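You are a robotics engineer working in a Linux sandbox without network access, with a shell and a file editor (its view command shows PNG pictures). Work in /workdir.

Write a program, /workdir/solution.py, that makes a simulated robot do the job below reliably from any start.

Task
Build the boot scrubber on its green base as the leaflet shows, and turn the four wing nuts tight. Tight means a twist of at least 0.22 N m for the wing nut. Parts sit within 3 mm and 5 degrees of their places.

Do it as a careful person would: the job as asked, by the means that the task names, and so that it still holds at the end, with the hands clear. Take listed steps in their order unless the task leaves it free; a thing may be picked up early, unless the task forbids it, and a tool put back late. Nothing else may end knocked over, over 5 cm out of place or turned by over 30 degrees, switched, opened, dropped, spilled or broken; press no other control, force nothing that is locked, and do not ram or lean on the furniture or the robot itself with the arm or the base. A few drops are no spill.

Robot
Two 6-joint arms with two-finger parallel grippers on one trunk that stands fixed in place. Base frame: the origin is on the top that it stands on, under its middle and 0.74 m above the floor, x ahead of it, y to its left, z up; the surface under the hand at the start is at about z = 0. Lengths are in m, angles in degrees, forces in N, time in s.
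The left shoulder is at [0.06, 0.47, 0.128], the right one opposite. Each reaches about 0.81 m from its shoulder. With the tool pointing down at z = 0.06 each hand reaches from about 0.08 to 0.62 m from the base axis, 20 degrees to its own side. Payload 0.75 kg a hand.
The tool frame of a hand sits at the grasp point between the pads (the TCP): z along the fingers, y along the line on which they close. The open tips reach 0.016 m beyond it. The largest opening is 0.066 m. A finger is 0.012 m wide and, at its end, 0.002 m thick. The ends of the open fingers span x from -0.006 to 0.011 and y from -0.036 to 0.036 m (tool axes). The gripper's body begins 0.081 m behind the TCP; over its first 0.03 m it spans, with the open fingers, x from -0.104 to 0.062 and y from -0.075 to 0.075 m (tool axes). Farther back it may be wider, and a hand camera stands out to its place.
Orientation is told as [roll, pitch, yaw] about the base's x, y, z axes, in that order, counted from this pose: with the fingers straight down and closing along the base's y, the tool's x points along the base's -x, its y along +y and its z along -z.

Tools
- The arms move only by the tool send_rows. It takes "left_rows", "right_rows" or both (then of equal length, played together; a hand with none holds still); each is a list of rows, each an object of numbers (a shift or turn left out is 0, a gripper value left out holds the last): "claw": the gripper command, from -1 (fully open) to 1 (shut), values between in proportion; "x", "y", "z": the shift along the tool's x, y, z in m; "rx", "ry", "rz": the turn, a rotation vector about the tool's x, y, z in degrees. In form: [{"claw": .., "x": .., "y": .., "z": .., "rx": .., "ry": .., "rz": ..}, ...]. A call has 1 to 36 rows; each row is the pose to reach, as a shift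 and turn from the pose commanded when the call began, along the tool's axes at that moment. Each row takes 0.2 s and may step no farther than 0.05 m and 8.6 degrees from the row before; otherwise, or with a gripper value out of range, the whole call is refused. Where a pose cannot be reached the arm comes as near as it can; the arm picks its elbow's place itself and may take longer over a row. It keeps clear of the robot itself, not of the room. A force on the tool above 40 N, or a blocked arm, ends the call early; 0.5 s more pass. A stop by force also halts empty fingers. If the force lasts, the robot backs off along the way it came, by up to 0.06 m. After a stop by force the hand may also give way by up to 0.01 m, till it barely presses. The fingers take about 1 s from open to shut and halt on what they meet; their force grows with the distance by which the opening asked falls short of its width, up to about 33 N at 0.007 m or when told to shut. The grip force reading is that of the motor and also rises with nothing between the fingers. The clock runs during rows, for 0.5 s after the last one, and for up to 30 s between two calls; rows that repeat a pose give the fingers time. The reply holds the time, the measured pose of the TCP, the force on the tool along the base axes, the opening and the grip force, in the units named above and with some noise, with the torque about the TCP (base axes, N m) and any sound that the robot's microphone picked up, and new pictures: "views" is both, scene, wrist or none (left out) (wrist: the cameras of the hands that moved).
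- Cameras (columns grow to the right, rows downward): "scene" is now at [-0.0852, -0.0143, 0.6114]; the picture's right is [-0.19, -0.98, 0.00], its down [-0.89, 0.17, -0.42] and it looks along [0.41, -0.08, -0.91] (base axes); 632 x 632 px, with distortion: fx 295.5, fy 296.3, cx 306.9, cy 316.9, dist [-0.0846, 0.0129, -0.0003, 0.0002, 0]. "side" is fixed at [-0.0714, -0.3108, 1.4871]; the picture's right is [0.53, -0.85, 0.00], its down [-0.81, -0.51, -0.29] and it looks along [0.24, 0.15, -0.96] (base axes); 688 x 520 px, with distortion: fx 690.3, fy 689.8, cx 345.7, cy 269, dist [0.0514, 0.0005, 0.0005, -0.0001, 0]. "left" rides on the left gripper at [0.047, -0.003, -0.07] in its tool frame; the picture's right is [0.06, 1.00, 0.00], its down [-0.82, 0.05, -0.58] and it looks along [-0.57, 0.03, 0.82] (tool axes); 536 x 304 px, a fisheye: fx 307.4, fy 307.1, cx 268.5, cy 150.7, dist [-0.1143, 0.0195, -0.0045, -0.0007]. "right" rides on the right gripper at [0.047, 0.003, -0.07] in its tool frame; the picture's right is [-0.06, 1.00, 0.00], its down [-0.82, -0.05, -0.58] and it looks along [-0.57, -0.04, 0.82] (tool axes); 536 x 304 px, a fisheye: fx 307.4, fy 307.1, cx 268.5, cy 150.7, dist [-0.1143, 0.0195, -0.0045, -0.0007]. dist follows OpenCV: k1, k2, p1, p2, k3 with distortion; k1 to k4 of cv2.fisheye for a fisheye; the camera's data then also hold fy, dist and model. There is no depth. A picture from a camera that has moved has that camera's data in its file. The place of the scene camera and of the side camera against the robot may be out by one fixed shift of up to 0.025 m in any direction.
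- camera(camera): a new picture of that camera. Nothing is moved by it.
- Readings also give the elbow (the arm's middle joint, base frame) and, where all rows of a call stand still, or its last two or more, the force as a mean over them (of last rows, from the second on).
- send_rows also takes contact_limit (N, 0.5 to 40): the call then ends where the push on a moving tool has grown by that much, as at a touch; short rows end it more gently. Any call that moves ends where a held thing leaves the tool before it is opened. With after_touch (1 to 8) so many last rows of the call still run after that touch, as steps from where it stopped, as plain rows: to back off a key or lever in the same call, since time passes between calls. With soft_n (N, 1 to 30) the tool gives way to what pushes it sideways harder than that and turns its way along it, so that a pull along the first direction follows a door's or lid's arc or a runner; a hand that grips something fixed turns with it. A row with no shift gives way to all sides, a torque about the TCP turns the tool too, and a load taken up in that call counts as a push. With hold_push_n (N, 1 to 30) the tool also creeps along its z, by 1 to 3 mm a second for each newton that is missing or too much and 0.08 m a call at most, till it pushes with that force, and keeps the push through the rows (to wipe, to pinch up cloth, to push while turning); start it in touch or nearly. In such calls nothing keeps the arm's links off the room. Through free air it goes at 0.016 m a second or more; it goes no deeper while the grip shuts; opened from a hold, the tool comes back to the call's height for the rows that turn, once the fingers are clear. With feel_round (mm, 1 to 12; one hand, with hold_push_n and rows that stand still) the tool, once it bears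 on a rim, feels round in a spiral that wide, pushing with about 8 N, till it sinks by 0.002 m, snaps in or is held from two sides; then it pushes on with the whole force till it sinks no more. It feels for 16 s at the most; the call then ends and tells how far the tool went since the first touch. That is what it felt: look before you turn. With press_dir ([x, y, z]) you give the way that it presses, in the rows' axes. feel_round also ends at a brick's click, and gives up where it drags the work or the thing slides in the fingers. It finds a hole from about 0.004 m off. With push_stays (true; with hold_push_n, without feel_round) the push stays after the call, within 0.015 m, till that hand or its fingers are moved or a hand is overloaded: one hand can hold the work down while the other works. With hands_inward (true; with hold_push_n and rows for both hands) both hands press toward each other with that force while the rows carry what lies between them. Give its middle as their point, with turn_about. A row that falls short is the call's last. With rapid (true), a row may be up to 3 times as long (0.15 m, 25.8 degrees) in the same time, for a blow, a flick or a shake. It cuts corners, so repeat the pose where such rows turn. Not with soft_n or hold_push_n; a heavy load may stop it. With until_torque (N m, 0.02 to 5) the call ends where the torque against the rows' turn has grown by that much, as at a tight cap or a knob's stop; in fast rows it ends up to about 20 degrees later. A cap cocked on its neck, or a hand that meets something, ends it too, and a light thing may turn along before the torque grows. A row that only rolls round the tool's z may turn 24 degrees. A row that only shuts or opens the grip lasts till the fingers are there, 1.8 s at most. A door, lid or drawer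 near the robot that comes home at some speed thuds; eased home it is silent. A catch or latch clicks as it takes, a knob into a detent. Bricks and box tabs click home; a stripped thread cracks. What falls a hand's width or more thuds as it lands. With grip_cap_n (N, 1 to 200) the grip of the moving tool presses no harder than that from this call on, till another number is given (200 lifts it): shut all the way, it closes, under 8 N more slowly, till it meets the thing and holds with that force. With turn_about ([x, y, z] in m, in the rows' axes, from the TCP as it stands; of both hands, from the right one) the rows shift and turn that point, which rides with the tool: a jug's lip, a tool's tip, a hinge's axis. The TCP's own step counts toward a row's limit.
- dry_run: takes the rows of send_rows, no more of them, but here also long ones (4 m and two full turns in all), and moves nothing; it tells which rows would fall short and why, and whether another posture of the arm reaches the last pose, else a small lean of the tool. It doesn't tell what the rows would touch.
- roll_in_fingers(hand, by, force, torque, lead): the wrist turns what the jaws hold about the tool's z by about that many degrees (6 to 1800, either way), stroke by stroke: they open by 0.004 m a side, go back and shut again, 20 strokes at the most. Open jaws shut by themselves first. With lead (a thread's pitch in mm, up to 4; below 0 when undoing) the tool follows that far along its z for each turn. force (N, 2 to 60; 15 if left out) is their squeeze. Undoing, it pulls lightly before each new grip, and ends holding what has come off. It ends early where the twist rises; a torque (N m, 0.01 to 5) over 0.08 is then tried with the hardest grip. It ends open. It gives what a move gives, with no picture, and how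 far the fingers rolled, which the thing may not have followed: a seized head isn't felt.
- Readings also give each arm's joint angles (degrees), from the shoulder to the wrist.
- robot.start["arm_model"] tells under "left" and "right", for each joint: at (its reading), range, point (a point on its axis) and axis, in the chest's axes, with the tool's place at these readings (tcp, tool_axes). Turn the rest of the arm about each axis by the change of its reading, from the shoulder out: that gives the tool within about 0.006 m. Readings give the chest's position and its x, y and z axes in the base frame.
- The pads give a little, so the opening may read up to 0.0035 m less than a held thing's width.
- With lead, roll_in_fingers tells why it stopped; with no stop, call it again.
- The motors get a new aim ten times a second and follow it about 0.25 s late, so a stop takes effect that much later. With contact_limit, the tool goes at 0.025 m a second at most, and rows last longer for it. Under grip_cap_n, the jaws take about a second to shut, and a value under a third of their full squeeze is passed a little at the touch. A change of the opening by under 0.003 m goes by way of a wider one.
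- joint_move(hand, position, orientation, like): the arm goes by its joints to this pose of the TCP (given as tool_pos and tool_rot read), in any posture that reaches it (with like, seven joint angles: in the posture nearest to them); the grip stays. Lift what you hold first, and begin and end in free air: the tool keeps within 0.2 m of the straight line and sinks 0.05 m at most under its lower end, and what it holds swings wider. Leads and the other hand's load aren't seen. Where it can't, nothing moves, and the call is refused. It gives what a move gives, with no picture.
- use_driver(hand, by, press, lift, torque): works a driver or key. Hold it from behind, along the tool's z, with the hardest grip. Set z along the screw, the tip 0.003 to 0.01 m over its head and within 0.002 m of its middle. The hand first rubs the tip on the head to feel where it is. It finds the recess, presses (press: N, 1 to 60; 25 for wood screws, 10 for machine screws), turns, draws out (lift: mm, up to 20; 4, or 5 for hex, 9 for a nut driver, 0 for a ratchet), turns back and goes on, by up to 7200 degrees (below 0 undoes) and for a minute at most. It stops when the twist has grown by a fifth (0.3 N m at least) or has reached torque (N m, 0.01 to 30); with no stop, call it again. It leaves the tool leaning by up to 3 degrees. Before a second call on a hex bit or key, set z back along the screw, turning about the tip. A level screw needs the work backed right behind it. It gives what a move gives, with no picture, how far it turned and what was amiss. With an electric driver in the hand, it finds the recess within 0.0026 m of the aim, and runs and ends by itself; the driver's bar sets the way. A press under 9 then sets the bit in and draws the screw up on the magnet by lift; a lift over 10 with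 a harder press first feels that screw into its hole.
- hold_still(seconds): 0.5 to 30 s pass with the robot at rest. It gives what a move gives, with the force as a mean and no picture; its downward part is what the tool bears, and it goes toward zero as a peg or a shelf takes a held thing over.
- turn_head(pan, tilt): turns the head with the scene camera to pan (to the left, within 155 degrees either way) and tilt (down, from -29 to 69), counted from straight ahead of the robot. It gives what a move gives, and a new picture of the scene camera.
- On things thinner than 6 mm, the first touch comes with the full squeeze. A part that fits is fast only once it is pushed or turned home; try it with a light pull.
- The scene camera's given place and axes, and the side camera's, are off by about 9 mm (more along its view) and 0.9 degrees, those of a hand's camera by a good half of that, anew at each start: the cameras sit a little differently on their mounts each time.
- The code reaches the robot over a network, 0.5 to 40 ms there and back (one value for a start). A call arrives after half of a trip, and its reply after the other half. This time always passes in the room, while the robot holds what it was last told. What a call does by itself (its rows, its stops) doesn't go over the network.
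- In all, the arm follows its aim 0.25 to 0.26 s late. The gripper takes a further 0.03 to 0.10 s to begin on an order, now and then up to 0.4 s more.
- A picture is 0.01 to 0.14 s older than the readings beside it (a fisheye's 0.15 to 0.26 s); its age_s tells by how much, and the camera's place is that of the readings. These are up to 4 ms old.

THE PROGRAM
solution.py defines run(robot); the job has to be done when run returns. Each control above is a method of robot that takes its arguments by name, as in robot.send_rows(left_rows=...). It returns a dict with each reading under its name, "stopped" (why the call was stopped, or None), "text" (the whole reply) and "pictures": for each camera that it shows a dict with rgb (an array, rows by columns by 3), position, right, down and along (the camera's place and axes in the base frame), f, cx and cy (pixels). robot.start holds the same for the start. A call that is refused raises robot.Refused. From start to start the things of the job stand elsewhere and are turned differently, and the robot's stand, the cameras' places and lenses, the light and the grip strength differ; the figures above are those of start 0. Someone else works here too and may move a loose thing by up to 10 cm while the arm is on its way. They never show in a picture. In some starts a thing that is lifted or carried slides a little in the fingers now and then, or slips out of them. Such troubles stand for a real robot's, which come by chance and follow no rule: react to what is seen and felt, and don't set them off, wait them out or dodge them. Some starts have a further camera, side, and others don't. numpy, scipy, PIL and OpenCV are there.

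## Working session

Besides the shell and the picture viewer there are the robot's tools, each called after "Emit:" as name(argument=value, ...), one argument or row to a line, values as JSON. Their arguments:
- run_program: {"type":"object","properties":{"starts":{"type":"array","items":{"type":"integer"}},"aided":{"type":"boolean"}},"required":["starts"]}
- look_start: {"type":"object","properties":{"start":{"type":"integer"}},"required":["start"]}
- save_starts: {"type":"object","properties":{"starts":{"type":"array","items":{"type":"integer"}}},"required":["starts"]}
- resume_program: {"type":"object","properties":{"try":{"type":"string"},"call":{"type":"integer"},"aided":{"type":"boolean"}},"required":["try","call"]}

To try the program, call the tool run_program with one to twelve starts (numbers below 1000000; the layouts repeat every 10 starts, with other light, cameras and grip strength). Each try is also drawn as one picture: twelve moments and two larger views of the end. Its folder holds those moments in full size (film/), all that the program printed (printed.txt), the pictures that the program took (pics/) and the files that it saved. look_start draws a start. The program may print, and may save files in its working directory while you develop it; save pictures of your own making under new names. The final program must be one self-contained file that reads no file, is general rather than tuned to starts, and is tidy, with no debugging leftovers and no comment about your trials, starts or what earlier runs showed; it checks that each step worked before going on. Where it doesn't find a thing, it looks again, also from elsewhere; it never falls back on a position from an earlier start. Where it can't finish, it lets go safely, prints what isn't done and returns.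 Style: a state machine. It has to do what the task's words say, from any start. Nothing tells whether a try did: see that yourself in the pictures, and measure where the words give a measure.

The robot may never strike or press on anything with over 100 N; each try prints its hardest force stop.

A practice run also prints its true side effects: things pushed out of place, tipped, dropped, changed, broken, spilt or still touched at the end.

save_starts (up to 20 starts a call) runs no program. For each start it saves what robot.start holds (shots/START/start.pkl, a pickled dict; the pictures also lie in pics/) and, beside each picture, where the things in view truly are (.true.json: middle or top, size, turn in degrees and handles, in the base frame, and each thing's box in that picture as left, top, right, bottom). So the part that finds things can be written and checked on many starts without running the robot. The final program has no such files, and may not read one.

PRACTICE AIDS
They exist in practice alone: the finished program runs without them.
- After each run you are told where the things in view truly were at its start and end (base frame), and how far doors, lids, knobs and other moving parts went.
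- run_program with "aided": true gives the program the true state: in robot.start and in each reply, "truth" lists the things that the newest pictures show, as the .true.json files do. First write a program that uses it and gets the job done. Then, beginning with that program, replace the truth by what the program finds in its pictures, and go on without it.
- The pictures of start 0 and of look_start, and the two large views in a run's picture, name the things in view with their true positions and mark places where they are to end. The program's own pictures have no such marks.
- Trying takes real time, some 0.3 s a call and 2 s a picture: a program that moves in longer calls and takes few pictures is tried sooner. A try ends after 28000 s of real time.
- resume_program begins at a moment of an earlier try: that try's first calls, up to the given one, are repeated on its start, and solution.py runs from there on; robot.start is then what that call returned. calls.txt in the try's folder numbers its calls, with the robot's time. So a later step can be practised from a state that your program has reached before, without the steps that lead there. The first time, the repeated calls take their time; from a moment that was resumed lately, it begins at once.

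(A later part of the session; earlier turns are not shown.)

```bash
cd /workdir; cat src/g_arm.py; cat src/d_vision.py
```

```text
# ---------------------------------------------------------------- driving one arm

WIDE_OPEN, EMPTY = 0.066, 1.5 * MM
PAD = np.array([3.6, 0, 16]) * MM
FRICTION = np.array([0.26, 0, 0, 0.15, 0.1, 0.15]) * DEG
SAG_PER_TORQUE, FRICTION_PER_SAG = 0.155 * DEG, 0.64
JOINT_SIGNS = {"left": np.array([-1, 1, 1, -1, 1, -1]), "right": np.ones(6)}


class Setback(Exception):
    """A step did not work out; the state machine decides how to go on."""


def between(start, end, fractions):
    step = gap(end, start)
    return [nudged(start, step * fraction) for fraction in fractions]


def eased(count):
    """Fractions of a way that start and end gently."""
    return (1 - np.cos(np.linspace(0, np.pi, int(np.ceil(count * np.pi / 2)) + 2)[1:])) / 2


class Arm:
    """Knows where an arm truly is, and brings it to a pose in spite of its soft joints."""

    def __init__(self, robot, side):
        self.robot, self.side = robot, side
        self.lens = View(robot.start["pictures"][side])
        self.given_mount = inverse(read_pose(robot.start, side)) @ self.lens.given
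        self.mount, self.calibration, self.correction = self.given_mount, np.zeros(6), np.zeros(6)
        self.finger_sighting, self.base_sightings = None, []
        self.load, self.trim = 0.0, np.zeros((2, 6))
        self.shut = False
        self.note(robot.start)
        self.lose_aim()

    def note(self, reply):
        self.reply, self.opening = reply, reply[self.side + "_opening"]
        self.reading = joints_for(self.side, read_pose(reply, self.side))

    def lose_aim(self):
        """After a stop the commanded pose is only known roughly."""
        self.aim, self.aim_age = self.reading + self.lag_band(self.reading).mean(0), np.inf

    def correct(self, tool=None):
        """Takes the hand to be at the pose where it was seen; with none, goes by the calibration alone."""
        self.correction = 0 if tool is None else joints_for(self.side, tool) - self.reading - self.calibration

    @property
    def offsets(self):
        return self.calibration + self.correction

    @property
    def joints(self):
        return self.reading + self.offsets

    @property
    def tool(self):
        return tool_pose(self.side, self.joints)

    def effort(self, tool, start=None):
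        """Roughly the seconds that the way to a pose takes."""
        change = abs(joints_for(self.side, tool) - (self.joints if start is None else start))
        return (change / DEG / (20, 20, 20, 30, 30, 30)).max()

    def bodies(self, joints=None, opening=None):
        return arm_bodies(self.side, self.joints if joints is None else joints,
                          self.opening if opening is None else opening)

    def reaches(self, tool, margin=2 * DEG):
        reading = joints_for(self.side, tool) - self.offsets
        return bool(((reading > LOWEST + margin) & (reading < HIGHEST - margin)).all())

    def leaned(self, tool):
        """The pose, leaned about the fingertips as little as it takes to be within easy reach."""
        tip = carry(tool, PAD)
        axis = np.cross(unit((tip - SHOULDERS[self.side]) * (1, 1, 0)), Z)
        for angle in np.arange(0, 8, 0.25) * DEG:
            result = pose(tip, turn(axis * angle)) @ pose(-tip) @ tool
            if joints_for(self.side, result)[2] - self.offsets[2] > 33 * DEG:
                break
        return result

    def look(self):
        view = View(self.robot.camera(camera=self.side)["pictures"][self.side])
        self.reading = joints_for(self.side, view.given @ inverse(self.given_mount))
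        view.frame, view.screens = self.tool @ self.mount, finger_bodies(self.tool, self.opening)
        return view

    def imagine(self, tool):
        """The camera as it would stand with the open hand at a pose; its picture is not to be used."""
        self.lens.frame, self.lens.screens = tool @ self.mount, finger_bodies(tool, WIDE_OPEN)
        return self.lens

    def lag_band(self, joints):
        """By how much the command has to lead a joint that moves down (first row) or up."""
        links = link_poses(self.side, joints)
        outward = links[0][:3, 0]
        elbow, wrist, tool = ((links[i][:3, 3] - SHOULDERS[self.side]) @ outward for i in (2, 4, 6))
        moments = 0.86 * wrist + (0.41 + self.load) * tool + np.array([0.81, -1.27 - self.load]) * elbow
        sag = np.r_[0, -SAG_PER_TORQUE * 9.81 * moments, 0, 0, 0]
        friction = FRICTION + FRICTION_PER_SAG * abs(sag)
        return sag + np.outer(SIGNS, friction) + self.trim

    def send(self, aims, opening=None, **options):
        """Sends commanded joint angles as rows. Returns why the call was stopped, if it was."""
        back = inverse(tool_pose(self.side, self.aim))
        rows = []
        for aim in aims:
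            step = (gap(back @ tool_pose(self.side, aim), pose()) / (1, 1, 1, DEG, DEG, DEG)).round(6)
            rows.append(dict(zip(("x", "y", "z", "rx", "ry", "rz"), map(float, step))))
        if opening is not None:
            rows[0]["claw"] = float(np.clip(1 - 2 * opening / WIDE_OPEN, -1, 1))
            self.shut = opening == 0
        self.note(self.robot.send_rows(**{self.side + "_rows": rows}, **options))
        self.aim, self.aim_age = aims[-1], self.aim_age + 1
        if "left the tool" in (self.reply["stopped"] or ""):
            self.shut = False
        if self.reply["stopped"] or any("out of reach" in key for key in self.reply):
            self.lose_aim()
        return self.reply["stopped"]

    def play(self, path, opening=None, free=True, **options):
        """Follows true joint angles. A move through free air also teaches how the joints lag."""
        if np.isnan(path).any():
            raise Setback("a pose is out of reach")
        last, (low, high) = self.reading, self.lag_band(self.reading)
        slack = np.clip((self.aim - last - low) / np.maximum(high - low, 1e-4), 0, 1)
        aims, speed = [self.aim], 3 if options.get("rapid") else 1
        for joints in np.array(path) - self.offsets:
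            slack = np.clip(slack + (joints - last) / (0.12 * DEG), 0, 1)
            low, high = self.lag_band(joints)
            aim, last = joints + low + slack * (high - low), joints
            aims += list(np.linspace(aims[-1], aim, int(self.stride(aims[-1], aim) / speed) + 2)[1:])
        for first in range(1, len(aims), 36):
            if self.aim is not aims[first - 1]:
                return "out of reach"
            if self.send(aims[first:first + 36], opening, **options):
                return self.reply["stopped"]
        if free:
            short = np.clip(last - self.reading, -0.5 * DEG, 0.5 * DEG)
            gain = 0.35 + 0.08 * np.array([slack < 0.2, slack > 0.8])
            self.trim = np.clip(0.95 * self.trim + gain * short, -0.8 * DEG, 0.8 * DEG)
        return None

    def stride(self, start, end):
        """The length of a move, in the longest rows that the robot takes."""
        rates = np.array([jacobian(self.side, joints) @ (end - start) for joints in np.linspace(start, end, 3)])
        return max(norm(rates[:, :3]).max() / 0.047, norm(rates[:, 3:]).max() / (8.2 * DEG))

    def glide(self, tool, speed=0.1, **options):
        """Moves in a straight line."""
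        if self.aim_age == np.inf and options.get("free", True):
            self.renew_aim()
        step = gap(tool, self.tool)
        count = max(norm(step[:3]) / (0.2 * speed), norm(step[3:]) / (6.5 * DEG))
        poses = between(self.tool, tool, eased(count)) + [tool]
        return self.play([joints_for(self.side, frame) for frame in poses], **options)

    def swing(self, waypoints, **options):
        """Moves through free air by the joints."""
        if self.aim_age > 8:
            self.renew_aim()
        path = [self.joints]
        for joints in waypoints:
            start = path[-1]
            path += [start + (joints - start) * fraction for fraction in eased(1.13 * self.stride(start, joints))]
        return self.play(path[1:] + path[-1:], **options)

    def renew_aim(self):
        """Rows count from the commanded pose, of which one slowly loses track; this tells it anew."""
        frame = tool_pose(self.side, self.aim)
        angles = Rotation.from_matrix(frame[:3, :3] @ DOWN).as_euler("xyz", degrees=True)
        like = np.insert(self.aim * JOINT_SIGNS[self.side] / DEG, 2, 0)
        with contextlib.suppress(self.robot.Refused):
            self.note(self.robot.joint_move(hand=self.side, position=frame[:3, 3].tolist(),
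                                            orientation=angles.tolist(), like=like.tolist()))
            self.aim_age = np.inf if self.reply["stopped"] else 0

    def miss(self, tool, points):
        return norm((carry(tool, points) - carry(self.tool, points)) * (1, 1, 0.4)).max()

    def settle(self, tool, points, tolerance, tries=4):
        """Corrects the pose till the given points of the tool's frame are near enough to their places."""
        for _ in range(tries):
            if self.miss(tool, points) < tolerance or self.glide(tool, 0.01, contact_limit=15):
                break
        return self.miss(tool, points)

    def set_opening(self, opening):
        self.send([self.aim], opening)
        return self.opening


# ---------------------------------------------------------------- pictures and model fitting

TONES = np.array([(0.33, 0.33, 0.33), (1.0, -1.0, 0.0), (0.5, 0.5, -1.0)], np.float32)


class View:
    """A picture with its lens and the best known pose of its camera."""

    def __init__(self, picture, frame=None):
        self.rgb = np.asarray(picture["rgb"], np.uint8)
        self.tones = cv2.transform(cv2.GaussianBlur(self.rgb.astype(np.float32), (0, 0), 0.7), TONES)
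        self.focal = np.array([picture["f"], picture.get("fy", picture["f"])])
        self.centre = np.array([picture["cx"], picture["cy"]])
        self.dist = np.asarray(picture.get("dist", np.zeros(5)), float)
        self.fisheye = picture.get("model") == "fisheye"
        axes = np.array([picture["right"], picture["down"], picture["along"]], float).T
        self.given = pose(picture["position"], Rotation.from_matrix(axes).as_matrix())
        self.frame = self.given if frame is None else frame
        self.screens = []

    @property
    def eye(self):
        return self.frame[:3, 3]

    def project(self, points):
        local = carry(inverse(self.frame), points)
        if self.fisheye:
            off_axis = np.maximum(norm(local[..., :2]), 1e-9)
            angle = np.arctan2(off_axis, local[..., 2])
            bent = angle * np.polyval(np.r_[self.dist[3::-1], 1], np.minimum(angle, 1.3) ** 2)
            plane = local[..., :2] * (bent / off_axis)[..., None]
        else:
            k1, k2, p1, p2, k3 = self.dist
            x, y = np.moveaxis(local[..., :2] / np.maximum(local[..., 2:], 1e-3), -1, 0)
            r2 = np.minimum(x * x + y * y, 3.0)
            scale = 1 + r2 * (k1 + r2 * (k2 + r2 * k3))
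            plane = np.stack([x * scale + 2 * p1 * x * y + p2 * (r2 + 2 * x * x),
                              y * scale + 2 * p2 * x * y + p1 * (r2 + 2 * y * y)], -1)
        return plane * self.focal + self.centre

    def rays(self, pixels):
        plane = ((np.asarray(pixels, float) - self.centre) / self.focal).reshape(-1, 1, 2)
        undistort = cv2.fisheye.undistortPoints if self.fisheye else cv2.undistortPoints
        plane = undistort(plane, np.eye(3), self.dist).reshape(-1, 2)
        return unit(np.c_[plane, np.ones(len(plane))]) @ self.frame[:3, :3].T

    def on_level(self, pixels, height):
        rays = self.rays(pixels)
        return self.eye + rays * ((height - self.eye[2]) / np.minimum(rays[:, 2:], -1e-3))

    def shows(self, pixels, margin=3):
        size = np.array(self.rgb.shape[1::-1]) - 1
        inside = ((pixels >= margin) & (pixels <= size - margin)).all(-1)
        return inside & (norm(pixels - self.centre) < 285) if self.fisheye else inside

    def sample(self, image, pixels):
        grid = np.asarray(pixels, np.float32).reshape(len(pixels), -1, 2)
        values = cv2.remap(image, grid, None, cv2.INTER_LINEAR, borderMode=cv2.BORDER_REPLICATE)
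        return values.reshape(pixels.shape[:-1] + image.shape[2:])

    def silhouette(self, bodies, grow=0):
        mask = np.zeros(self.rgb.shape[:2], np.uint8)
        for body in bodies:
            for solid in body.solids:
                points = carry(body.frame, solid.wire)
                points = points[unit(points - self.eye) @ self.frame[:3, 2] > 0.3]
                if len(points) > 2:
                    cv2.fillConvexPoly(mask, cv2.convexHull(self.project(points).round().astype(np.int32)), 1)
        return cv2.dilate(mask, np.ones((2 * grow + 1, 2 * grow + 1), np.uint8)) > 0

    def labels(self):
        """Each pixel's material, judged by its colour against that of the table around it."""
        logs = np.log(cv2.GaussianBlur(self.rgb.astype(np.float32), (0, 0), 0.8) + 12)
        tint = cv2.transform(logs, np.array([(1 / 3, 1 / 3, 1 / 3), (1, -1, 0), (0, 1, -1)], np.float32))
        small = cv2.resize(tint, None, fx=0.25, fy=0.25, interpolation=cv2.INTER_AREA)
        pixels = np.indices(small.shape[:2])[::-1].reshape(2, -1).T * 4 + 1.5
        seen = (on_table(self.on_level(pixels, 0)) & self.shows(pixels)).reshape(small.shape[:2])
        pale = small[seen & (abs(small - (5.2, 0.05, 0.16)) < (0.8, 0.14, 0.13)).all(-1)]
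        table = np.broadcast_to(commonest(pale) if len(pale) else (5.2, 0.05, 0.16), small.shape)
        for _ in range(3):
            plain = (seen & (abs(small - table) < (0.5, 0.045, 0.028)).all(-1)).astype(np.float32)[..., None]
            weight = cv2.GaussianBlur(plain, (0, 0), 10)[..., None]
            table = (cv2.GaussianBlur(small * plain, (0, 0), 10) + 1e-3 * table) / (weight + 1e-3)
        light, reddish, yellowish = np.moveaxis(tint - cv2.resize(table, tint.shape[1::-1]), -1, 0)
        rules = ((RED, (reddish > 0.33) & (yellowish < 0.3)),
                 (YELLOW, (yellowish > 0.33) & (reddish > -0.05)),
                 (GREEN, (reddish < -0.2) & (yellowish > -0.1) & (light < -0.3)),
                 (BLACK, (light < -1.05) | ((light < -0.6) & (yellowish < -0.04))),
                 (WOOD, (reddish > 0.065) & (yellowish > 0.065)),
                 (STEEL, (yellowish < -0.04) & (reddish + yellowish < -0.11)),
                 (PAPER, yellowish < -0.035),
                 (TABLE, (abs(reddish + 0.03) < 0.1) & (yellowish < 0.065) & (light > -0.6)))
        return np.select([rule for _, rule in rules], [name for name, _ in rules], CLUTTER).astype(np.uint8)


def on_table(points):
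    return (points[..., 0] > 0.03) & (points[..., 0] < 0.72) & (abs(points[..., 1]) < 0.74)


def commonest(tints):
    """The middle of the densest cluster of hues."""
    counts, *bins = np.histogram2d(tints[:, 1], tints[:, 2], 50, ((-0.15, 0.35),) * 2)
    peak = np.unravel_index(ndimage.gaussian_filter(counts, 1.5).argmax(), counts.shape)
    distance = norm(tints[:, 1:] - (bins[0][peak[0]], bins[1][peak[1]]))
    return np.median(tints[distance <= distance.min() + 0.03], 0)


class Edges:
    """Points on a body's visible outline, with the colour step expected across each."""

    def __init__(self, view, body, scene, spacing=4.0, clearance=3.0):
        self.view, self.body = view, body
        ends, inner, material = body.outline(view.eye)
        ends_seen = view.project(carry(body.frame, ends))
        length = np.minimum(norm(ends_seen[:, 1] - ends_seen[:, 0]), 600) / spacing
        count = np.maximum(np.round(length), 1).astype(int)
        edge = np.repeat(np.arange(len(ends)), count)
        along = (np.arange(len(edge)) - np.repeat(np.cumsum(count) - count, count) + 0.5) / count[edge]
        run = ends[edge, 1] - ends[edge, 0]
        points = ends[edge, 0] + run * along[:, None]
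        pixels = view.project(carry(body.frame, points))
        tangent = unit(view.project(carry(body.frame, points + unit(run) * 1e-4)) - pixels)
        inward = view.project(carry(body.frame, points + unit(inner[edge] - points) * 1e-4)) - pixels
        normal = tangent[:, ::-1] * (1, -1)
        normal *= -np.sign((normal * inward).sum(1))[:, None]
        self.points, self.pixels, self.normal = points, pixels, normal
        self.weight, self.inside = np.minimum(length / count, 1)[edge], material[edge]
        self.outside = np.full(len(edge), TABLE)
        self.whole = self.weight.sum()
        self.keep(view.shows(pixels) & (self.weight > 0.02))
        if len(self.points):
            self.drop_hidden(list(scene) + view.screens, clearance)

    def keep(self, chosen):
        for name in ("points", "pixels", "normal", "weight", "inside", "outside"):
            setattr(self, name, getattr(self, name)[chosen])

    def drop_hidden(self, scene, clearance):
        view = self.view
        distance = norm(carry(self.body.frame, self.points) - view.eye)
        offsets = np.array([-clearance, -0.3, 1.5, clearance])[:, None, None]
        rays = view.rays(self.pixels + offsets * self.normal)
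        depth, material = (a.reshape(4, -1) for a in cast(scene, view.eye, rays))
        covered = (depth < distance - 4 * MM) & (material != self.inside)
        self.outside = material[2]
        self.keep(~covered.any(0) & (material[1] == self.inside) & (depth[1] > distance - 12 * MM)
                  & (material[2] != self.inside) & (material[2:] != CLUTTER).all(0))

    def response(self, pixels):
        """How well the picture steps as expected at pixels of shape (edge points, any, 2)."""
        view, normal = self.view, self.normal[:, None]
        side = normal[..., ::-1] * (1.2, -1.2)
        step = sum(view.sample(view.tones, pixels + shift - normal * 0.8)
                   - view.sample(view.tones, pixels + shift + normal * 0.8) for shift in (-side, 0, side)) / 3
        size = norm(step)
        expected = unit((COLOURS[self.inside] - COLOURS[self.outside]) @ TONES.T)
        agreement = np.maximum((step * expected[:, None]).sum(-1) / np.maximum(size, 1e-6), 0) ** 2
        mirror = (self.inside >= STEEL) | (self.outside >= STEEL)
        return size * np.where(mirror[:, None], 0.7, agreement)

    def search(self, reach):
        """The best step across each edge point: its offset in pixels and the trust in it."""
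        offsets = np.arange(-reach - 0.5, reach + 0.6, 0.5)
        score = self.response(self.pixels[:, None] + offsets[:, None] * self.normal[:, None])
        left, middle, right = score[:, :-2], score[:, 1:-1], score[:, 2:]
        peaks = np.where((middle >= left) & (middle > right), middle, 0)
        best = (np.sqrt(peaks) * np.exp(-0.5 * (offsets[1:-1] / reach) ** 2)).argmax(1)
        rows = np.arange(len(best))
        left, middle, right, peak = (a[rows, best] for a in (left, middle, right, peaks))
        fraction = np.clip(0.5 * (right - left) / np.maximum(2 * middle - left - right, 1e-6), -0.5, 0.5)
        return offsets[1:-1][best] + 0.5 * fraction, np.clip((peak - 3) / 12, 0, 1)

    def slopes(self):
        """How far each point moves across its edge in the picture per metre of shift."""
        world = carry(self.body.frame, self.points)
        moved = self.view.project(world[:, None] + np.eye(3) * 1e-5) - self.view.project(world)[:, None]
        return (moved * self.normal[:, None]).sum(-1) / 1e-5


class Belief:
    """A pose to be fitted, shared by views or bodies and tied to where it is believed to be.

    The doubt is given along and about the axes of `pivot`, a pose that rides with the owners."""

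    def __init__(self, owners, shift, tilt, pivot=None):
        self.owners = owners
        pivot = owners[0].frame if pivot is None else pivot
        self.start = self.pivot = pose(pivot[:3, 3], turn(turn_vector(pivot)))
        self.sigma = np.r_[np.broadcast_to(shift, 3), np.broadcast_to(tilt, 3)]
        self.covariance = np.diag(self.sigma ** 2)

    def strain(self):
        return gap(inverse(self.start) @ self.pivot, pose()) / self.sigma

    def apply(self, step):
        moved = self.pivot @ nudged(pose(), step)
        for owner in self.owners:
            owner.frame = moved @ inverse(self.pivot) @ owner.frame
        self.pivot = moved


def fit(sightings, beliefs, reaches=(6, 3, 2)):
    """Moves the believed poses till the outlines of (view, body, scene) lie on the pictures' edges.

    Returns, for each sighting, the length of outline that matched and the length looked for."""
    sigma = np.concatenate([belief.sigma for belief in beliefs])
    support = np.zeros((len(sightings), 2))
    for reach in reaches:
        found = []
        for index, sighting in enumerate(sightings):
            edges = Edges(*sighting)
            support[index] = 0, edges.weight.sum()
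            if len(edges.points):
                offset, trust = edges.search(reach)
                found.append((index, edges, edges.pixels + offset[:, None] * edges.normal, trust, edges.slopes()))
        for scale in (reach / 2, reach / 3, reach / 4):
            matrix = np.eye(len(sigma))
            vector = -np.concatenate([belief.strain() for belief in beliefs])
            for index, edges, target, trust, slopes in found:
                world = carry(edges.body.frame, edges.points)
                miss = ((target - edges.view.project(world)) * edges.normal).sum(1)
                jacobian = np.zeros((len(miss), len(sigma)))
                for i, belief in enumerate(beliefs):
                    sign = (edges.body in belief.owners) - (edges.view in belief.owners)
                    if sign:
                        axes, lever = belief.pivot[:3, :3], np.cross(world - belief.pivot[:3, 3], slopes)
                        jacobian[:, 6 * i:6 * i + 6] = sign * np.c_[slopes @ axes, lever @ axes] * belief.sigma
                weight = edges.weight * trust / (1 + (miss / scale) ** 2) ** 2
                matrix += jacobian.T @ (jacobian * weight[:, None])
                vector += jacobian.T @ (weight * miss)
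                support[index, 0] = edges.weight @ ((trust > 0.25) & (abs(miss) < 1))
            covariance = np.linalg.inv(matrix)
            step, covariance = covariance @ vector * sigma, covariance * np.outer(sigma, sigma)
            for i, belief in enumerate(beliefs):
                belief.apply(step[6 * i:6 * i + 6])
                belief.covariance = covariance[6 * i:6 * i + 6, 6 * i:6 * i + 6]
    return support


def best_nudge(sightings, pivot, spans, steps, telling=None):
    """Tries the sighted bodies at a grid of shifts and turns about the pivot. Returns the best such move.

    With a direction as `telling`, only the outline across it counts, and a move has to be clearly better."""
    grid = np.array(list(itertools.product(*(np.arange(-round(span / step), round(span / step) + 1) * step
                                             for span, step in zip(spans, steps)))))
    moves = np.tile(np.eye(4), (len(grid), 1, 1))
    moves[:, :3, 3], moves[:, :3, :3] = grid[:, :3], Rotation.from_rotvec(grid[:, 3:]).as_matrix()
    moves = pivot @ moves @ inverse(pivot)
    score = -norm(grid / (np.array(spans) + 1e-6))
    for sighting in sightings:
        edges = Edges(*sighting, spacing=8 if telling is None else 3)
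        if telling is not None and len(edges.points):
            slopes = edges.slopes()
            edges.keep(abs(slopes @ telling) > 0.3 * norm(slopes))
        world = carry(edges.body.frame, edges.points)
        for first in range(0, len(moves) if len(world) else 0, 1000):
            some = slice(first, first + 1000)
            points = np.einsum("mij,nj->nmi", moves[some, :3, :3], world) + moves[some, :3, 3]
            score[some] += edges.weight @ np.minimum(edges.response(edges.view.project(points)), 20)
    if telling is not None:
        score -= (0.2 * score + 40) * np.minimum(norm(grid) / (4 * MM), 1)
    return moves[score.argmax()]


def search_pose(sightings, pivot, spans, steps, telling=None):
    body = sightings[0][1]
    body.frame = best_nudge(sightings, pivot, spans, steps, telling) @ body.frame


def share(support):
    """The part of the outline looked for that was found."""
    return support[..., 0].sum() / (support[..., 1].sum() + 3)
```

```bash
cd /workdir; cat src/k_plan.py src/h_kinds.py; cat dev/t48.py; cat dev/rec.py
```

```text
# ---------------------------------------------------------------- choosing the next move

FIRST_TWIST, LAST_TWIST = -140 * DEG, 150 * DEG


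class Move:
    """One arm takes a part with a grip to a target pose: a seat on the base, or a spot on the table."""

    def __init__(self, arm, part, grip, target, seat=None, clearing=None, pull=None):
        """`clearing` is a part that this one lies in the way of. With a `pull` it is only drawn that way."""
        self.arm, self.part, self.grip, self.target, self.seat = arm, part, grip, target, seat
        self.clearing, self.pull, self.engaged = clearing, pull, False


class Planner:
    def __init__(self, cell):
        self.cell, self.bench = cell, cell.bench
        self.failed_grips = []

    def hand_room(self, arm, crowd, tools, opening):
        """The least room that the hand has at the poses; below zero if one is out of reach."""
        palms = np.array([backed_off(tool, 0.1)[:3, 3] for tool in tools]) - SHOULDERS[arm.side]
        if not all(map(arm.reaches, tools)) or ((norm(palms[:, :2]) < 0.175) & (palms[:, 2] < 0.03)).any():
            return -1.0
        return min(crowd.clearance(arm.bodies(joints_for(arm.side, tool), opening)[3:], 8 * MM) for tool in tools)

    def can_take(self, arm, crowd, frame, grip):
        tool = frame @ grip.tool
        if any(norm(gap(tool, failed) * (1, 1, 1, 0.1, 0.1, 0.1)) < 0.012 for failed in self.failed_grips):
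            return False
        return self.hand_room(arm, crowd, [tool, backed_off(tool)], grip.opening) > 2.5 * MM

    def hover_height(self, kind, target):
        """How far over its seat a part is brought before it is lowered."""
        return max(kind.peg, 0.05) + 0.014 + FEET - target[2, 3]

    def seatings(self, arm, part, grip, crowd):
        """Where the arm can best set a part held with the grip: (cost, seat, target), or None."""
        kind, found = part.kind, []
        strays = Crowd([other for other in self.bench.strays() if other is not part])
        for seat, spin in itertools.product(self.bench.free_seats(kind), kind.turns):
            target = self.bench.seat_frame(kind, seat) @ spin
            tools = [raised(target @ grip.tool, height) for height in (0, self.hover_height(kind, target))]
            if kind is NUT:
                tools = needed = [arm.leaned(tool) for tool in tools]
            else:
                needed = [tools[0]] + [rocked(raised(tools[1], 0.005), sign * 3 * DEG) for sign in SIGNS]
            if all(map(arm.reaches, needed)):
                joints = joints_for(arm.side, tools[1])
                stretch = max(0, 45 * DEG - joints[2]) / (10 * DEG)
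                twist = joints[5] - arm.offsets[5] - (FIRST_TWIST if kind is NUT else 0)
                found.append((stretch + abs(twist) / (90 * DEG), seat, target, tools))
        for cost, seat, target, tools in sorted(found, key=lambda entry: entry[0]):
            room = self.hand_room(arm, crowd, tools, grip.width + 4 * MM)
            way = [Body(kind.solids, raised(target, height)) for height in np.arange(0, 0.11, 0.02)]
            if room > (3 * MM if kind is SPACER else 0) and strays.clearance(way, 2 * MM) > MM:
                return cost, seat, target
        return None

    def widest_release(self, arm, grip):
        """How far the fingers can open where they are, and on their way up."""
        crowd, tools = Crowd(self.cell.obstacles(arm)), [arm.tool, raised(arm.tool, 0.03)]
        openings = grip.width + np.array([14, 9, 4]) * MM
        return next((opening for opening in openings
                     if crowd.clearance([body for tool in tools for body in finger_bodies(tool, opening)]) > 1.5 * MM),
                    openings[-1])

    def direct_grips(self, kind):
        return [grip for grip in kind.grips if grip.tilt <= (0 if kind is NUT else 17 * DEG)]

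    def direct(self, parts, arms):
        """The best move that takes one of the parts straight to a seat, or None."""
        best = (np.inf, None)
        for part, arm in itertools.product(parts, arms):
            crowd = Crowd(self.cell.obstacles(arm, part))
            for grip in self.direct_grips(part.kind) if part.upright else ():
                tool = part.frame @ grip.tool
                if grip.cost >= best[0] or not arm.reaches(tool):
                    continue
                cost = grip.cost + abs(joints_for(arm.side, tool)[5]) / (150 * DEG)
                if cost < best[0] and self.can_take(arm, crowd, part.frame, grip):
                    seating = self.seatings(arm, part, grip, crowd)
                    if seating and cost + seating[0] < best[0]:
                        best = cost + seating[0], Move(arm, part, grip, seating[2], seating[1])
        return best[1]

    def spot_for(self, arm, part, grip, onward=True, away_from=None):
        """A pose on the table where the arm can put the part, and from where it can go on to a seat."""
        crowds = {each: Crowd(self.cell.obstacles(each, part)) for each in self.cell.arms}
        things = Crowd(self.bench.bodies(part) + ROOM + [each.bodies()[0] for each in self.cell.arms])
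        takers = [(each, hold) for each in self.cell.arms for hold in self.direct_grips(part.kind)[:12]
                  if onward and self.seatings(each, part, hold, crowds[each])]
        spots, room = self.bench.free_spots()
        stretch = [norm(spots - SHOULDERS[each.side]) for each in {arm, *(each for each, _ in takers[:1])}]
        cost = np.maximum(np.max(stretch, 0), 0.42) + 0.2 * norm(spots - part.frame[:3, 3]) - np.minimum(room, 0.08)
        if away_from is not None:
            cost += norm(spots - away_from.frame[:3, 3]) < 0.2
        lean, tool = grip.lean, grip.lean @ grip.tool
        for spot in spots[np.argsort(cost)[:250 if grip in part.kind.rescues else 70]]:
            frames = [flat_pose(*spot, yaw) for yaw in np.arange(0, 360, 22.5) * DEG]
            frames = [frame for frame in frames if arm.reaches(frame @ tool, 5 * DEG)]
            for frame in sorted(frames, key=lambda frame: abs(joints_for(arm.side, frame @ tool)[3:] * (1, 0, 1)).sum()):
                if (things.clearance([Body(part.solids, frame), Body(part.solids, frame @ lean)], 0.02) >= 0.018
                        and self.can_take(arm, crowds[arm], frame @ lean, grip)
                        and (not onward or any(each.reaches(frame @ hold.tool, 9 * DEG)
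                                               and self.can_take(each, crowds[each], frame, hold)
                                               for each, hold in takers))):
                    return frame @ lean
        return None

    def relay(self, parts, arms, clearing=None):
        """A move that brings one of the parts to a better place on the table, or None."""
        takes = [(grip.cost + abs(joints_for(arm.side, part.frame @ grip.tool)[5]) / (150 * DEG), arm, part, grip)
                 for part, arm in itertools.product(parts, arms) for grip in part.grips
                 if arm.reaches(part.frame @ grip.tool)]
        crowds = {(arm, part): Crowd(self.cell.obstacles(arm, part)) for part in parts for arm in arms}
        possible = (take[1:] for take in sorted(takes, key=lambda take: take[0])
                    if self.can_take(take[1], crowds[take[1:3]], take[2].frame, take[3]))
        for arm, part, grip in itertools.islice(possible, 4):
            target = self.spot_for(arm, part, grip, clearing is None, clearing)
            if target is None and (part.astray or not part.upright):
                target = self.spot_for(arm, part, grip, False)
            if target is not None:
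                return Move(arm, part, grip, target, clearing=clearing)
        return None

    def clear_way(self, parts, arms):
        """A move that takes away a loose part which keeps the hands from one of the parts, or None."""
        for part, other in itertools.product(parts, self.bench.parts):
            if other is not part and other.seat is None and Crowd([other]).clearance([part], 0.06) < 0.06:
                crowds = {arm: Crowd([body for body in self.cell.obstacles(arm, part) if body is not other])
                          for arm in arms}
                if any(arm.reaches(part.frame @ grip.tool) and self.can_take(arm, crowds[arm], part.frame, grip)
                       for arm in arms for grip in part.grips):
                    move = self.relay([other], self.cell.arms, part)
                    if move:
                        return move
        return None

    def drag(self, parts, arms):
        """A move that draws one end of a part, which lies too far away to be gripped, toward a shoulder."""
        for length, part, arm in itertools.product((0.09, 0.06, 0.035), parts, arms):
            if not part.upright or norm(part.frame[:2, 3] - SHOULDERS[arm.side][:2]) < 0.55:
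                continue
            crowd, things = Crowd(self.cell.obstacles(arm, part)), Crowd(self.bench.bodies(part) + ROOM)
            for grip in sorted(part.kind.draws, key=lambda grip: grip.tilt):
                tool = part.frame @ grip.tool
                pull = -unit(tool[:3, 2] * (1, 1, 0)) * length
                end = np.sign(grip.tool[0, 3]) * abs(part.kind.holes).max()
                pivot = pose(carry(part.frame, -0.6 * end * X))
                swing = np.cross(part.frame[:3, 0], pull)[2] / (1.6 * end)
                frames = [pivot @ flat_pose(0, 0, 0, swing * done) @ inverse(pivot) @ part.frame for done in (0.5, 1)]
                if (self.hand_room(arm, crowd, [raised(tool, 0.04), tool, pose(pull) @ tool], 0) > MM
                        and things.clearance([Body(part.solids, frame) for frame in frames], 0.01) > 5 * MM):
                    return Move(arm, part, grip, frames[1], pull=pull)
        return None

    def best_move(self, parts, arms, clearing=None):
        """Parts on or close to the base go first: what is built there would soon be in the hand's way."""
        if clearing is not None:
            return self.relay(parts, arms, clearing)
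        close = [part for part in parts if Crowd([self.bench.base]).clearance([part], 0.05) < 0.05]
        ways = [(way, close) for way in (self.direct, self.relay) if len(close) < len(parts)]
        ways += [(way, parts) for way in (self.direct, self.relay, self.clear_way, self.drag)]
        return next(filter(None, (way(some, arms) for way, some in ways)), None)


# ---------------------------------------------------------------- the kinds of part and their places

class Grip:
    """A way to hold a part: the middle of the fingertips goes to `point` (mm, in the part's frame).

    With a `roll` the fingers take a fallen part by its top and bottom, or from below. It is then put down
    with a `lean` (about x, then y), as nearly upright as the hand allows, and tips over by itself."""

    def __init__(self, point, width, slack, yaw, tilt, cost=0.0, roll=0, lean=(0, 0)):
        rolled = turn(X * roll * DEG)
        tip = np.array(point) * MM + rolled @ Z * 5 * MM * abs(np.sin(tilt * DEG))
        self.tool = pose(tip, rolled @ turn(Z * yaw * DEG) @ turn(Y * tilt * DEG) @ DOWN) @ pose(-PAD)
        self.width, self.opening = width * MM, (width + 2 * slack) * MM
        self.tilt, self.cost = abs(tilt) * DEG, cost + abs(tilt) / 10
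        self.lean = pose(rotation=turn(Y * lean[1] * DEG) @ turn(X * lean[0] * DEG))

    def set_over_table(self, solids):
        """Raises the leaning pose till both part and hand clear the table. A drop adds to the cost."""
        tool = self.lean @ self.tool
        part, *hand = (body.corners()[:, 2].min() for body in
                       (Body(solids, self.lean), Body(PALM, tool), *finger_bodies(tool, self.opening)))
        drop = max(0, part - min(hand) + MM)
        self.lean, self.cost = raised(self.lean, drop - part), self.cost + drop / (2 * MM)


def grips(points, width, slack, yaws=(0, 180), roll=0, cost=0):
    return [Grip(point, width, slack, yaw, tilt, cost + 1.5 * rank ** 0.5, roll, (56 * np.sign(roll) - roll, 0))
            for rank, point in enumerate(points) for yaw in yaws
            for tilt in (0, 8, -8, 16, -16, 26, -26, 36, -36, 45, -45)]


def hooks(xs, near, far, z):
    """Shut fingers that reach over a bare end of a part, from either side, to draw it nearer."""
    return [Grip((x, y, z), 0, 0, yaw, -tilt)
            for x in xs for y, yaw in ((far + 10, 90), (near - 10, -90)) for tilt in (36, 44, 52)]


class Posture:
    """A way in which a part lies, given over a flat pose at which its pattern is to be seen."""

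    def __init__(self, pattern, least_score, turned=(0, 0, 0), shift=(0, 0, 0), level=0, yaws=(0,), wobble=0.3):
        """`yaws` are turns that the pattern cannot tell apart; the part may rock about x by `wobble`."""
        self.pattern, self.least_score, self.level = pattern, least_score, level * MM
        self.rest = pose(np.array(shift) * MM, Rotation.from_euler("zyx", turned[::-1], degrees=True).as_matrix())
        self.yaws, self.wobble, self.fallen = np.array(yaws) * DEG, wobble * DEG, any(turned)


class Kind:
    def __init__(self, name, solids, mass, holes, turns, seats, postures, holds, rescues=(), draws=()):
        """`turns` are the yaws that a seat allows; seats are (x, y, z, yaw) on the base.

        `holds` grip the upright part, `rescues` the fallen one, and `draws` hook one that is out of reach."""
        self.name, self.solids, self.mass, self.postures = name, solids, mass, postures
        self.holes = np.outer(holes, X) * MM
        self.peg = (PIN_TOP if seats[0][2] < PIN_TOP else STUD_TOP) * MM
        self.turns = [flat_pose(0, 0, 0, yaw * DEG) for yaw in turns]
        corners = np.concatenate([solid.corners for solid in solids if solid.material not in (HOLE, RIDGE)])
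        flip = pose(Z * corners[:, 2].max(), turn(Y * np.pi))
        self.likenesses = [frame for spin in self.turns for frame in (spin, flip @ spin)
                           if norm(carry(frame, corners)[:, None] - corners).min(1).max() < MM]
        self.seats = [flat_pose(x * MM, y * MM, z * MM, yaw * DEG) for x, y, z, yaw in seats]
        self.grips, self.rescues, self.draws = sorted(holds, key=lambda grip: grip.cost), rescues, draws
        for grip in rescues:
            grip.set_over_table(solids)


def sole_kind(name, colour, y):
    return Kind(name + " sole brush", sole_brush(colour), 0.07, (-68, 68), (0, 180), [(0, a * y, 6, 0) for a in SIGNS],
                [Posture(sole_pattern(colour), 0.4), Posture(fallen_sole_pattern(colour), 0.4, (-90, 0, 0), (0, 0, 14), wobble=4)],
                grips([(0, 0, 4)] + [(x, 0, 7) for x in (0, 36, -36, 64, -64)], 28, 7),
                grips([(x * a, 3, 8) for x in (60, 74) for a in SIGNS], 16, 7, roll=90)
                + grips([(x, 3, 22.5) for x in (0, 30, -30)], 45, 6, roll=90, cost=6)
                + grips([(x, 0, 12) for x in (0, 36, -36, 64, -64)], 28, 7, roll=180), hooks((-68, 68), -14, 14, 6))


ROUND = range(0, 360, 30)
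BLACK_SOLE, RED_SOLE = sole_kind("black", BLACK, 69), sole_kind("red", RED, 23)
BAR = Kind("scraper bar", SCRAPER_BAR, 0.2, (-112, 112), (0,), [(68 * a, 0, 22, -90 * a) for a in SIGNS],
           [Posture(BAR_PATTERN, 0.35, yaws=(0, 180)), Posture(FALLEN_BAR_PATTERN, 0.35, (-90, 0, 0), (0, -13, 13), yaws=(0, 180))],
           grips([(x, 11.5, 14) for x in (0, 40, -40, 72, -72)], 3, 9),
           grips([(x, 2, 2) for x in (0, 40, -40)], 4, 6, roll=90)
           + grips([(x, 0, 10) for x in (0, 40, -40)], 26, 7, roll=180, cost=3), hooks((-110, 110), -9, 9, -1))
SPACER = Kind("spacer tube", SPACER_TUBE, 0.02, (0,), ROUND, [(x, y, 26, 0) for x, y in STUDS],
              [Posture(SPACER_PATTERN, 0.3), Posture(FALLEN_SPACER_PATTERN, 0.3, (0, 90, 0), (-17.5, 0, 10.9), yaws=range(0, 180, 30))],
              grips([(0, 0, 16)], 21.8, 8, ROUND),
              [Grip((3, 0, z), 21.8, 8, 90 - 90 * a, -a * tilt, 0, flip, (flip, max(tilt - 58, 0)))
               for z, flip in ((17, 0), (18, 180)) for a in SIGNS for tilt in (45, 58, 68, 76)])
SIDE = Kind("side brush", SIDE_BRUSH, 0.16, (-68, 68), (0,), [(0, 112 * a, 61, 90 + 90 * a) for a in SIGNS],
            [Posture(SIDE_PATTERN, 0.45), Posture(FALLEN_SIDE_PATTERN, 0.45, (90, 0, 0), (0, 20, 17))],
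            grips([(64 * a, 0, z) for z in (18, 30) for a in SIGNS], 34, 7),
            grips([(66 * a, -5, 20) for a in SIGNS], 40, 7, roll=-90)
            + grips([(x, 5, 20) for x in (0, 40, -40)], 40, 7, roll=90), hooks((-70, 70), -17, 17, 30))
STRIP = Kind("cover strip", COVER_STRIP, 0.04, (-68, 68), (0, 180), [(0, 112 * a, 101, 0) for a in SIGNS],
             [Posture(STRIP_PATTERN, 0.55, level=level) for level in (0, RACK_TOP)],
             grips([(x, 0, 1.5) for x in (0, 24, -24, 56, -56)], 28, 6),
             grips([(x, 2, 4) for x in (0, 40, -40)], 8, 7, roll=90), hooks((-68, 68), -14, 14, 0))
NUT = Kind("wing nut", WING_NUT, 0.02, (0,), ROUND, [(x, y, 109, 0) for x, y in STUDS],
           [Posture(NUT_PATTERN, 0.45, yaws=range(0, 180, 30)),
            *(Posture(NUT_PATTERN, 0.35, (-90, 0, roll), (0, -7, 8.4), yaws=ROUND, wobble=3) for roll in (-22, 22)),
            Posture(NUT_PATTERN, 0.35, (180, 0, 0), (0, 0, 19), yaws=range(0, 180, 30))],
           grips([(0, 0, 3)], 17.5, 7),
           grips([(0, 3, 6)], 12, 4, roll=90) + [Grip((0, 0, 11), 17.5, 7, yaw, tilt, 0, 180, (180, -2 * tilt * a))
                                                 for yaw, a in ((0, 1), (180, -1)) for tilt in (-42, 42)])
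STEPS = ((RED_SOLE, BLACK_SOLE), (BAR,), (SPACER,), (SIDE,), (STRIP,), (NUT,))
SEARCH_ORDER = (SIDE, RED_SOLE, BLACK_SOLE, STRIP, BAR, SPACER, NUT)


class Part(Body):
    """A part that is `astray` has fallen, and may lie in any way on or against other things."""

    def __init__(self, kind, frame):
        super().__init__(kind.solids, frame)
        self.kind, self.seat, self.astray = kind, None, False

    @property
    def upright(self):
        return self.frame[2, 2] > 0.9

    @property
    def grips(self):
        if self.astray:
            return [*self.kind.grips, *self.kind.rescues]
        return self.kind.grips if self.upright else self.kind.rescues

    def come_to_rest(self, frame):
        """Takes on a measured pose; of those that look alike, the one nearest to a known posture."""
        ups = np.array([posture.rest[2, :3] for posture in self.kind.postures])
        self.frame = max((frame @ likeness for likeness in self.kind.likenesses), key=lambda each: (ups @ each[2, :3]).max())

    def is_among(self, parts, radius):
        return any(part.kind is self.kind and norm(part.frame[:2, 3] - self.frame[:2, 3]) < radius for part in parts)


# replay of "no clear way"
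from rec import *
def setup(run,call):
    b=builder_at(run,call); M=pickle.load(open('/workdir/runs/%s/moves.pkl'%run,'rb'))
    L=[(c,t,l) for c,t,l in loglines(run)]; tnow=[t for c,t,l in L if c==call][0]
    for a in b.arms:
        m=[m for m in M if m[0]==a.side and m[3]<=tnow+0.6][-1]; a.reading=m[4]
    return b,M,L
def why(cell,arm,joints):
    out=[]
    names=['fore','wrist','palm','f1','f2','p1','p2']
    obs=cell.obstacles(arm)+cell.other(arm).bodies()
    for n,body in zip(names,cell.moving_bodies(arm,joints)):
        for i,o in enumerate(obs):
            c=Crowd([o]).clearance([body],0.011)
            if c<0.011: out.append('%s-%s:%.0f'%(n,getattr(getattr(o,'kind',None),'name','obs%d/%d'%(i,len(obs))),c*1e3))
    return out
if __name__=='__main__':
  for run,call,xy,yaw in (('024_start66',650,(223,-56),17),('024_start67',620,(327,-70),179),('024_start61',468,(215,-26),-90)):
    b,M,L=setup(run,call); arm=b.arms[0]; cell=b.cell
    print(run,'arm',arm.joints/DEG,arm.tool[:3,3],'other',b.arms[1].tool[:3,3])
    part=min(b.bench.parts,key=lambda p:norm(p.frame[:2,3]*1e3-xy)+1e3*(p.seat is not None)); print(part.kind.name,part.frame[:3,3],yaw_of(part.frame)/DEG)
    arm.opening=0.033
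    m=[m for m in M if m[0]=='left' and m[3]<=[t for c,t,l in L if c<=call and 'open l 0.0' in l][-1]+0.6][-1]
    t0=tool_pose('left',m[4]+arm.offsets)
    if run[-2:]=='67': part.frame=flat_pose(.3274,-.0699,0,178.6*DEG)
    cell.held[arm]=part,inverse(t0)@part.frame
    print(' start',why(cell,arm,arm.joints))
    for h,r in ((0.22,0.5),(0.27,0.4),(0.27,0.28)):
        tool=arm.tool; outward=(tool[:3,3]-SHOULDERS['left'])*(1,1,0)
        spot=SHOULDERS['left']*(1,1,0)+unit(outward)*min(norm(outward),r)
        j=joints_for('left',pose(spot+Z*h,tool[:3,:3])); print('  lifted',h,r,j/DEG)
        if not np.isnan(j).any():
            j=np.clip(j-arm.offsets,LOWEST,HIGHEST)+arm.offsets
            for f in np.linspace(0,1,9)[1:]:
                w=why(cell,arm,arm.joints+(j-arm.joints)*f)
                if w: print('     ',f,w)
from lib import *
import re,types
START=pickle.load(open('/workdir/shots/0/start.pkl','rb')) if os.path.exists('/workdir/shots/0/start.pkl') else pickle.load(open(sorted(glob.glob('/workdir/shots/*/start.pkl'))[0],'rb'))
class FakeRobot:
    start=START
    class Refused(Exception): pass
def builder_at(run,call):
    """a Builder with the last saved state before the call"""
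    fs=sorted((int(re.findall(r'\d+',os.path.basename(f))[0]),f) for f in glob.glob('/workdir/runs/%s/state_*.pkl'%run))
    f=[f for n,f in fs if n<=call][-1]; S=pickle.load(open(f,'rb')); b=Builder(FakeRobot()); B=b.bench
    for a,s in zip(b.arms,S['arms']): a.calibration,a.mount,a.trim,a.finger_sighting,a.base_sightings=s
    M=pickle.load(open('/workdir/runs/%s/moves.pkl'%run,'rb')) if os.path.exists('/workdir/runs/%s/moves.pkl'%run) else []
    for a in b.arms:
        first=[m for m in M if m[0]==a.side]
        if first and first[0][1][0]<40:
            a.lens=View(load_pic('/workdir/runs/%s/pics/000_%s.png'%(run,a.side))); a.given_mount=inverse(tool_pose(a.side,first[0][1][2]))@a.lens.given
    B.base=Body(BASE,S['base']); B.leaflet=[Body(LEAFLET,f) for f in S['leaf']]; B.head_shift,B.head_turn=S['head']; B.parts=[]
    for n,f,seat in S['parts']:
        p=Part([k for k in SEARCH_ORDER if k.name==n][0],f); p.seat=seat; B.parts.append(p)
    B.racks=[Body(RACK,flattened(f)) for f in S.get('racks',[])]; B.unexplained=S.get('unexplained',B.unexplained); B.upset={k for k in SEARCH_ORDER if k.name in S.get('upset',[])}
    return b
_P={}
def view_at(b,run,call,opening=WIDE_OPEN):
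    if run not in _P: _P[run]=pics_of(run)[0]
    f=_P[run][call]; side=os.path.basename(f)[:-4].split('_')[1]; v=View(load_pic(f))
    if side=='scene':
        b.bench.place_head(v); return v,None
    arm=b.arms[side=='right']; arm.reading=joints_for(side,v.given@inverse(arm.given_mount)); arm.opening=opening
    v.frame,v.screens=arm.tool@arm.mount,finger_bodies(arm.tool,opening); return v,arm
def loglines(run):
    for l in open('/workdir/runs/%s/log.txt'%run):
        m=re.match(r'\[(\d+) (\d+) c\d+\] (.*)',l)
        if m: yield int(m[1]),int(m[2]),m[3]
def nums(s): return [float(x) for x in re.findall(r'-?\d+\.?\d*(?:e-?\d+)?',s)]
```

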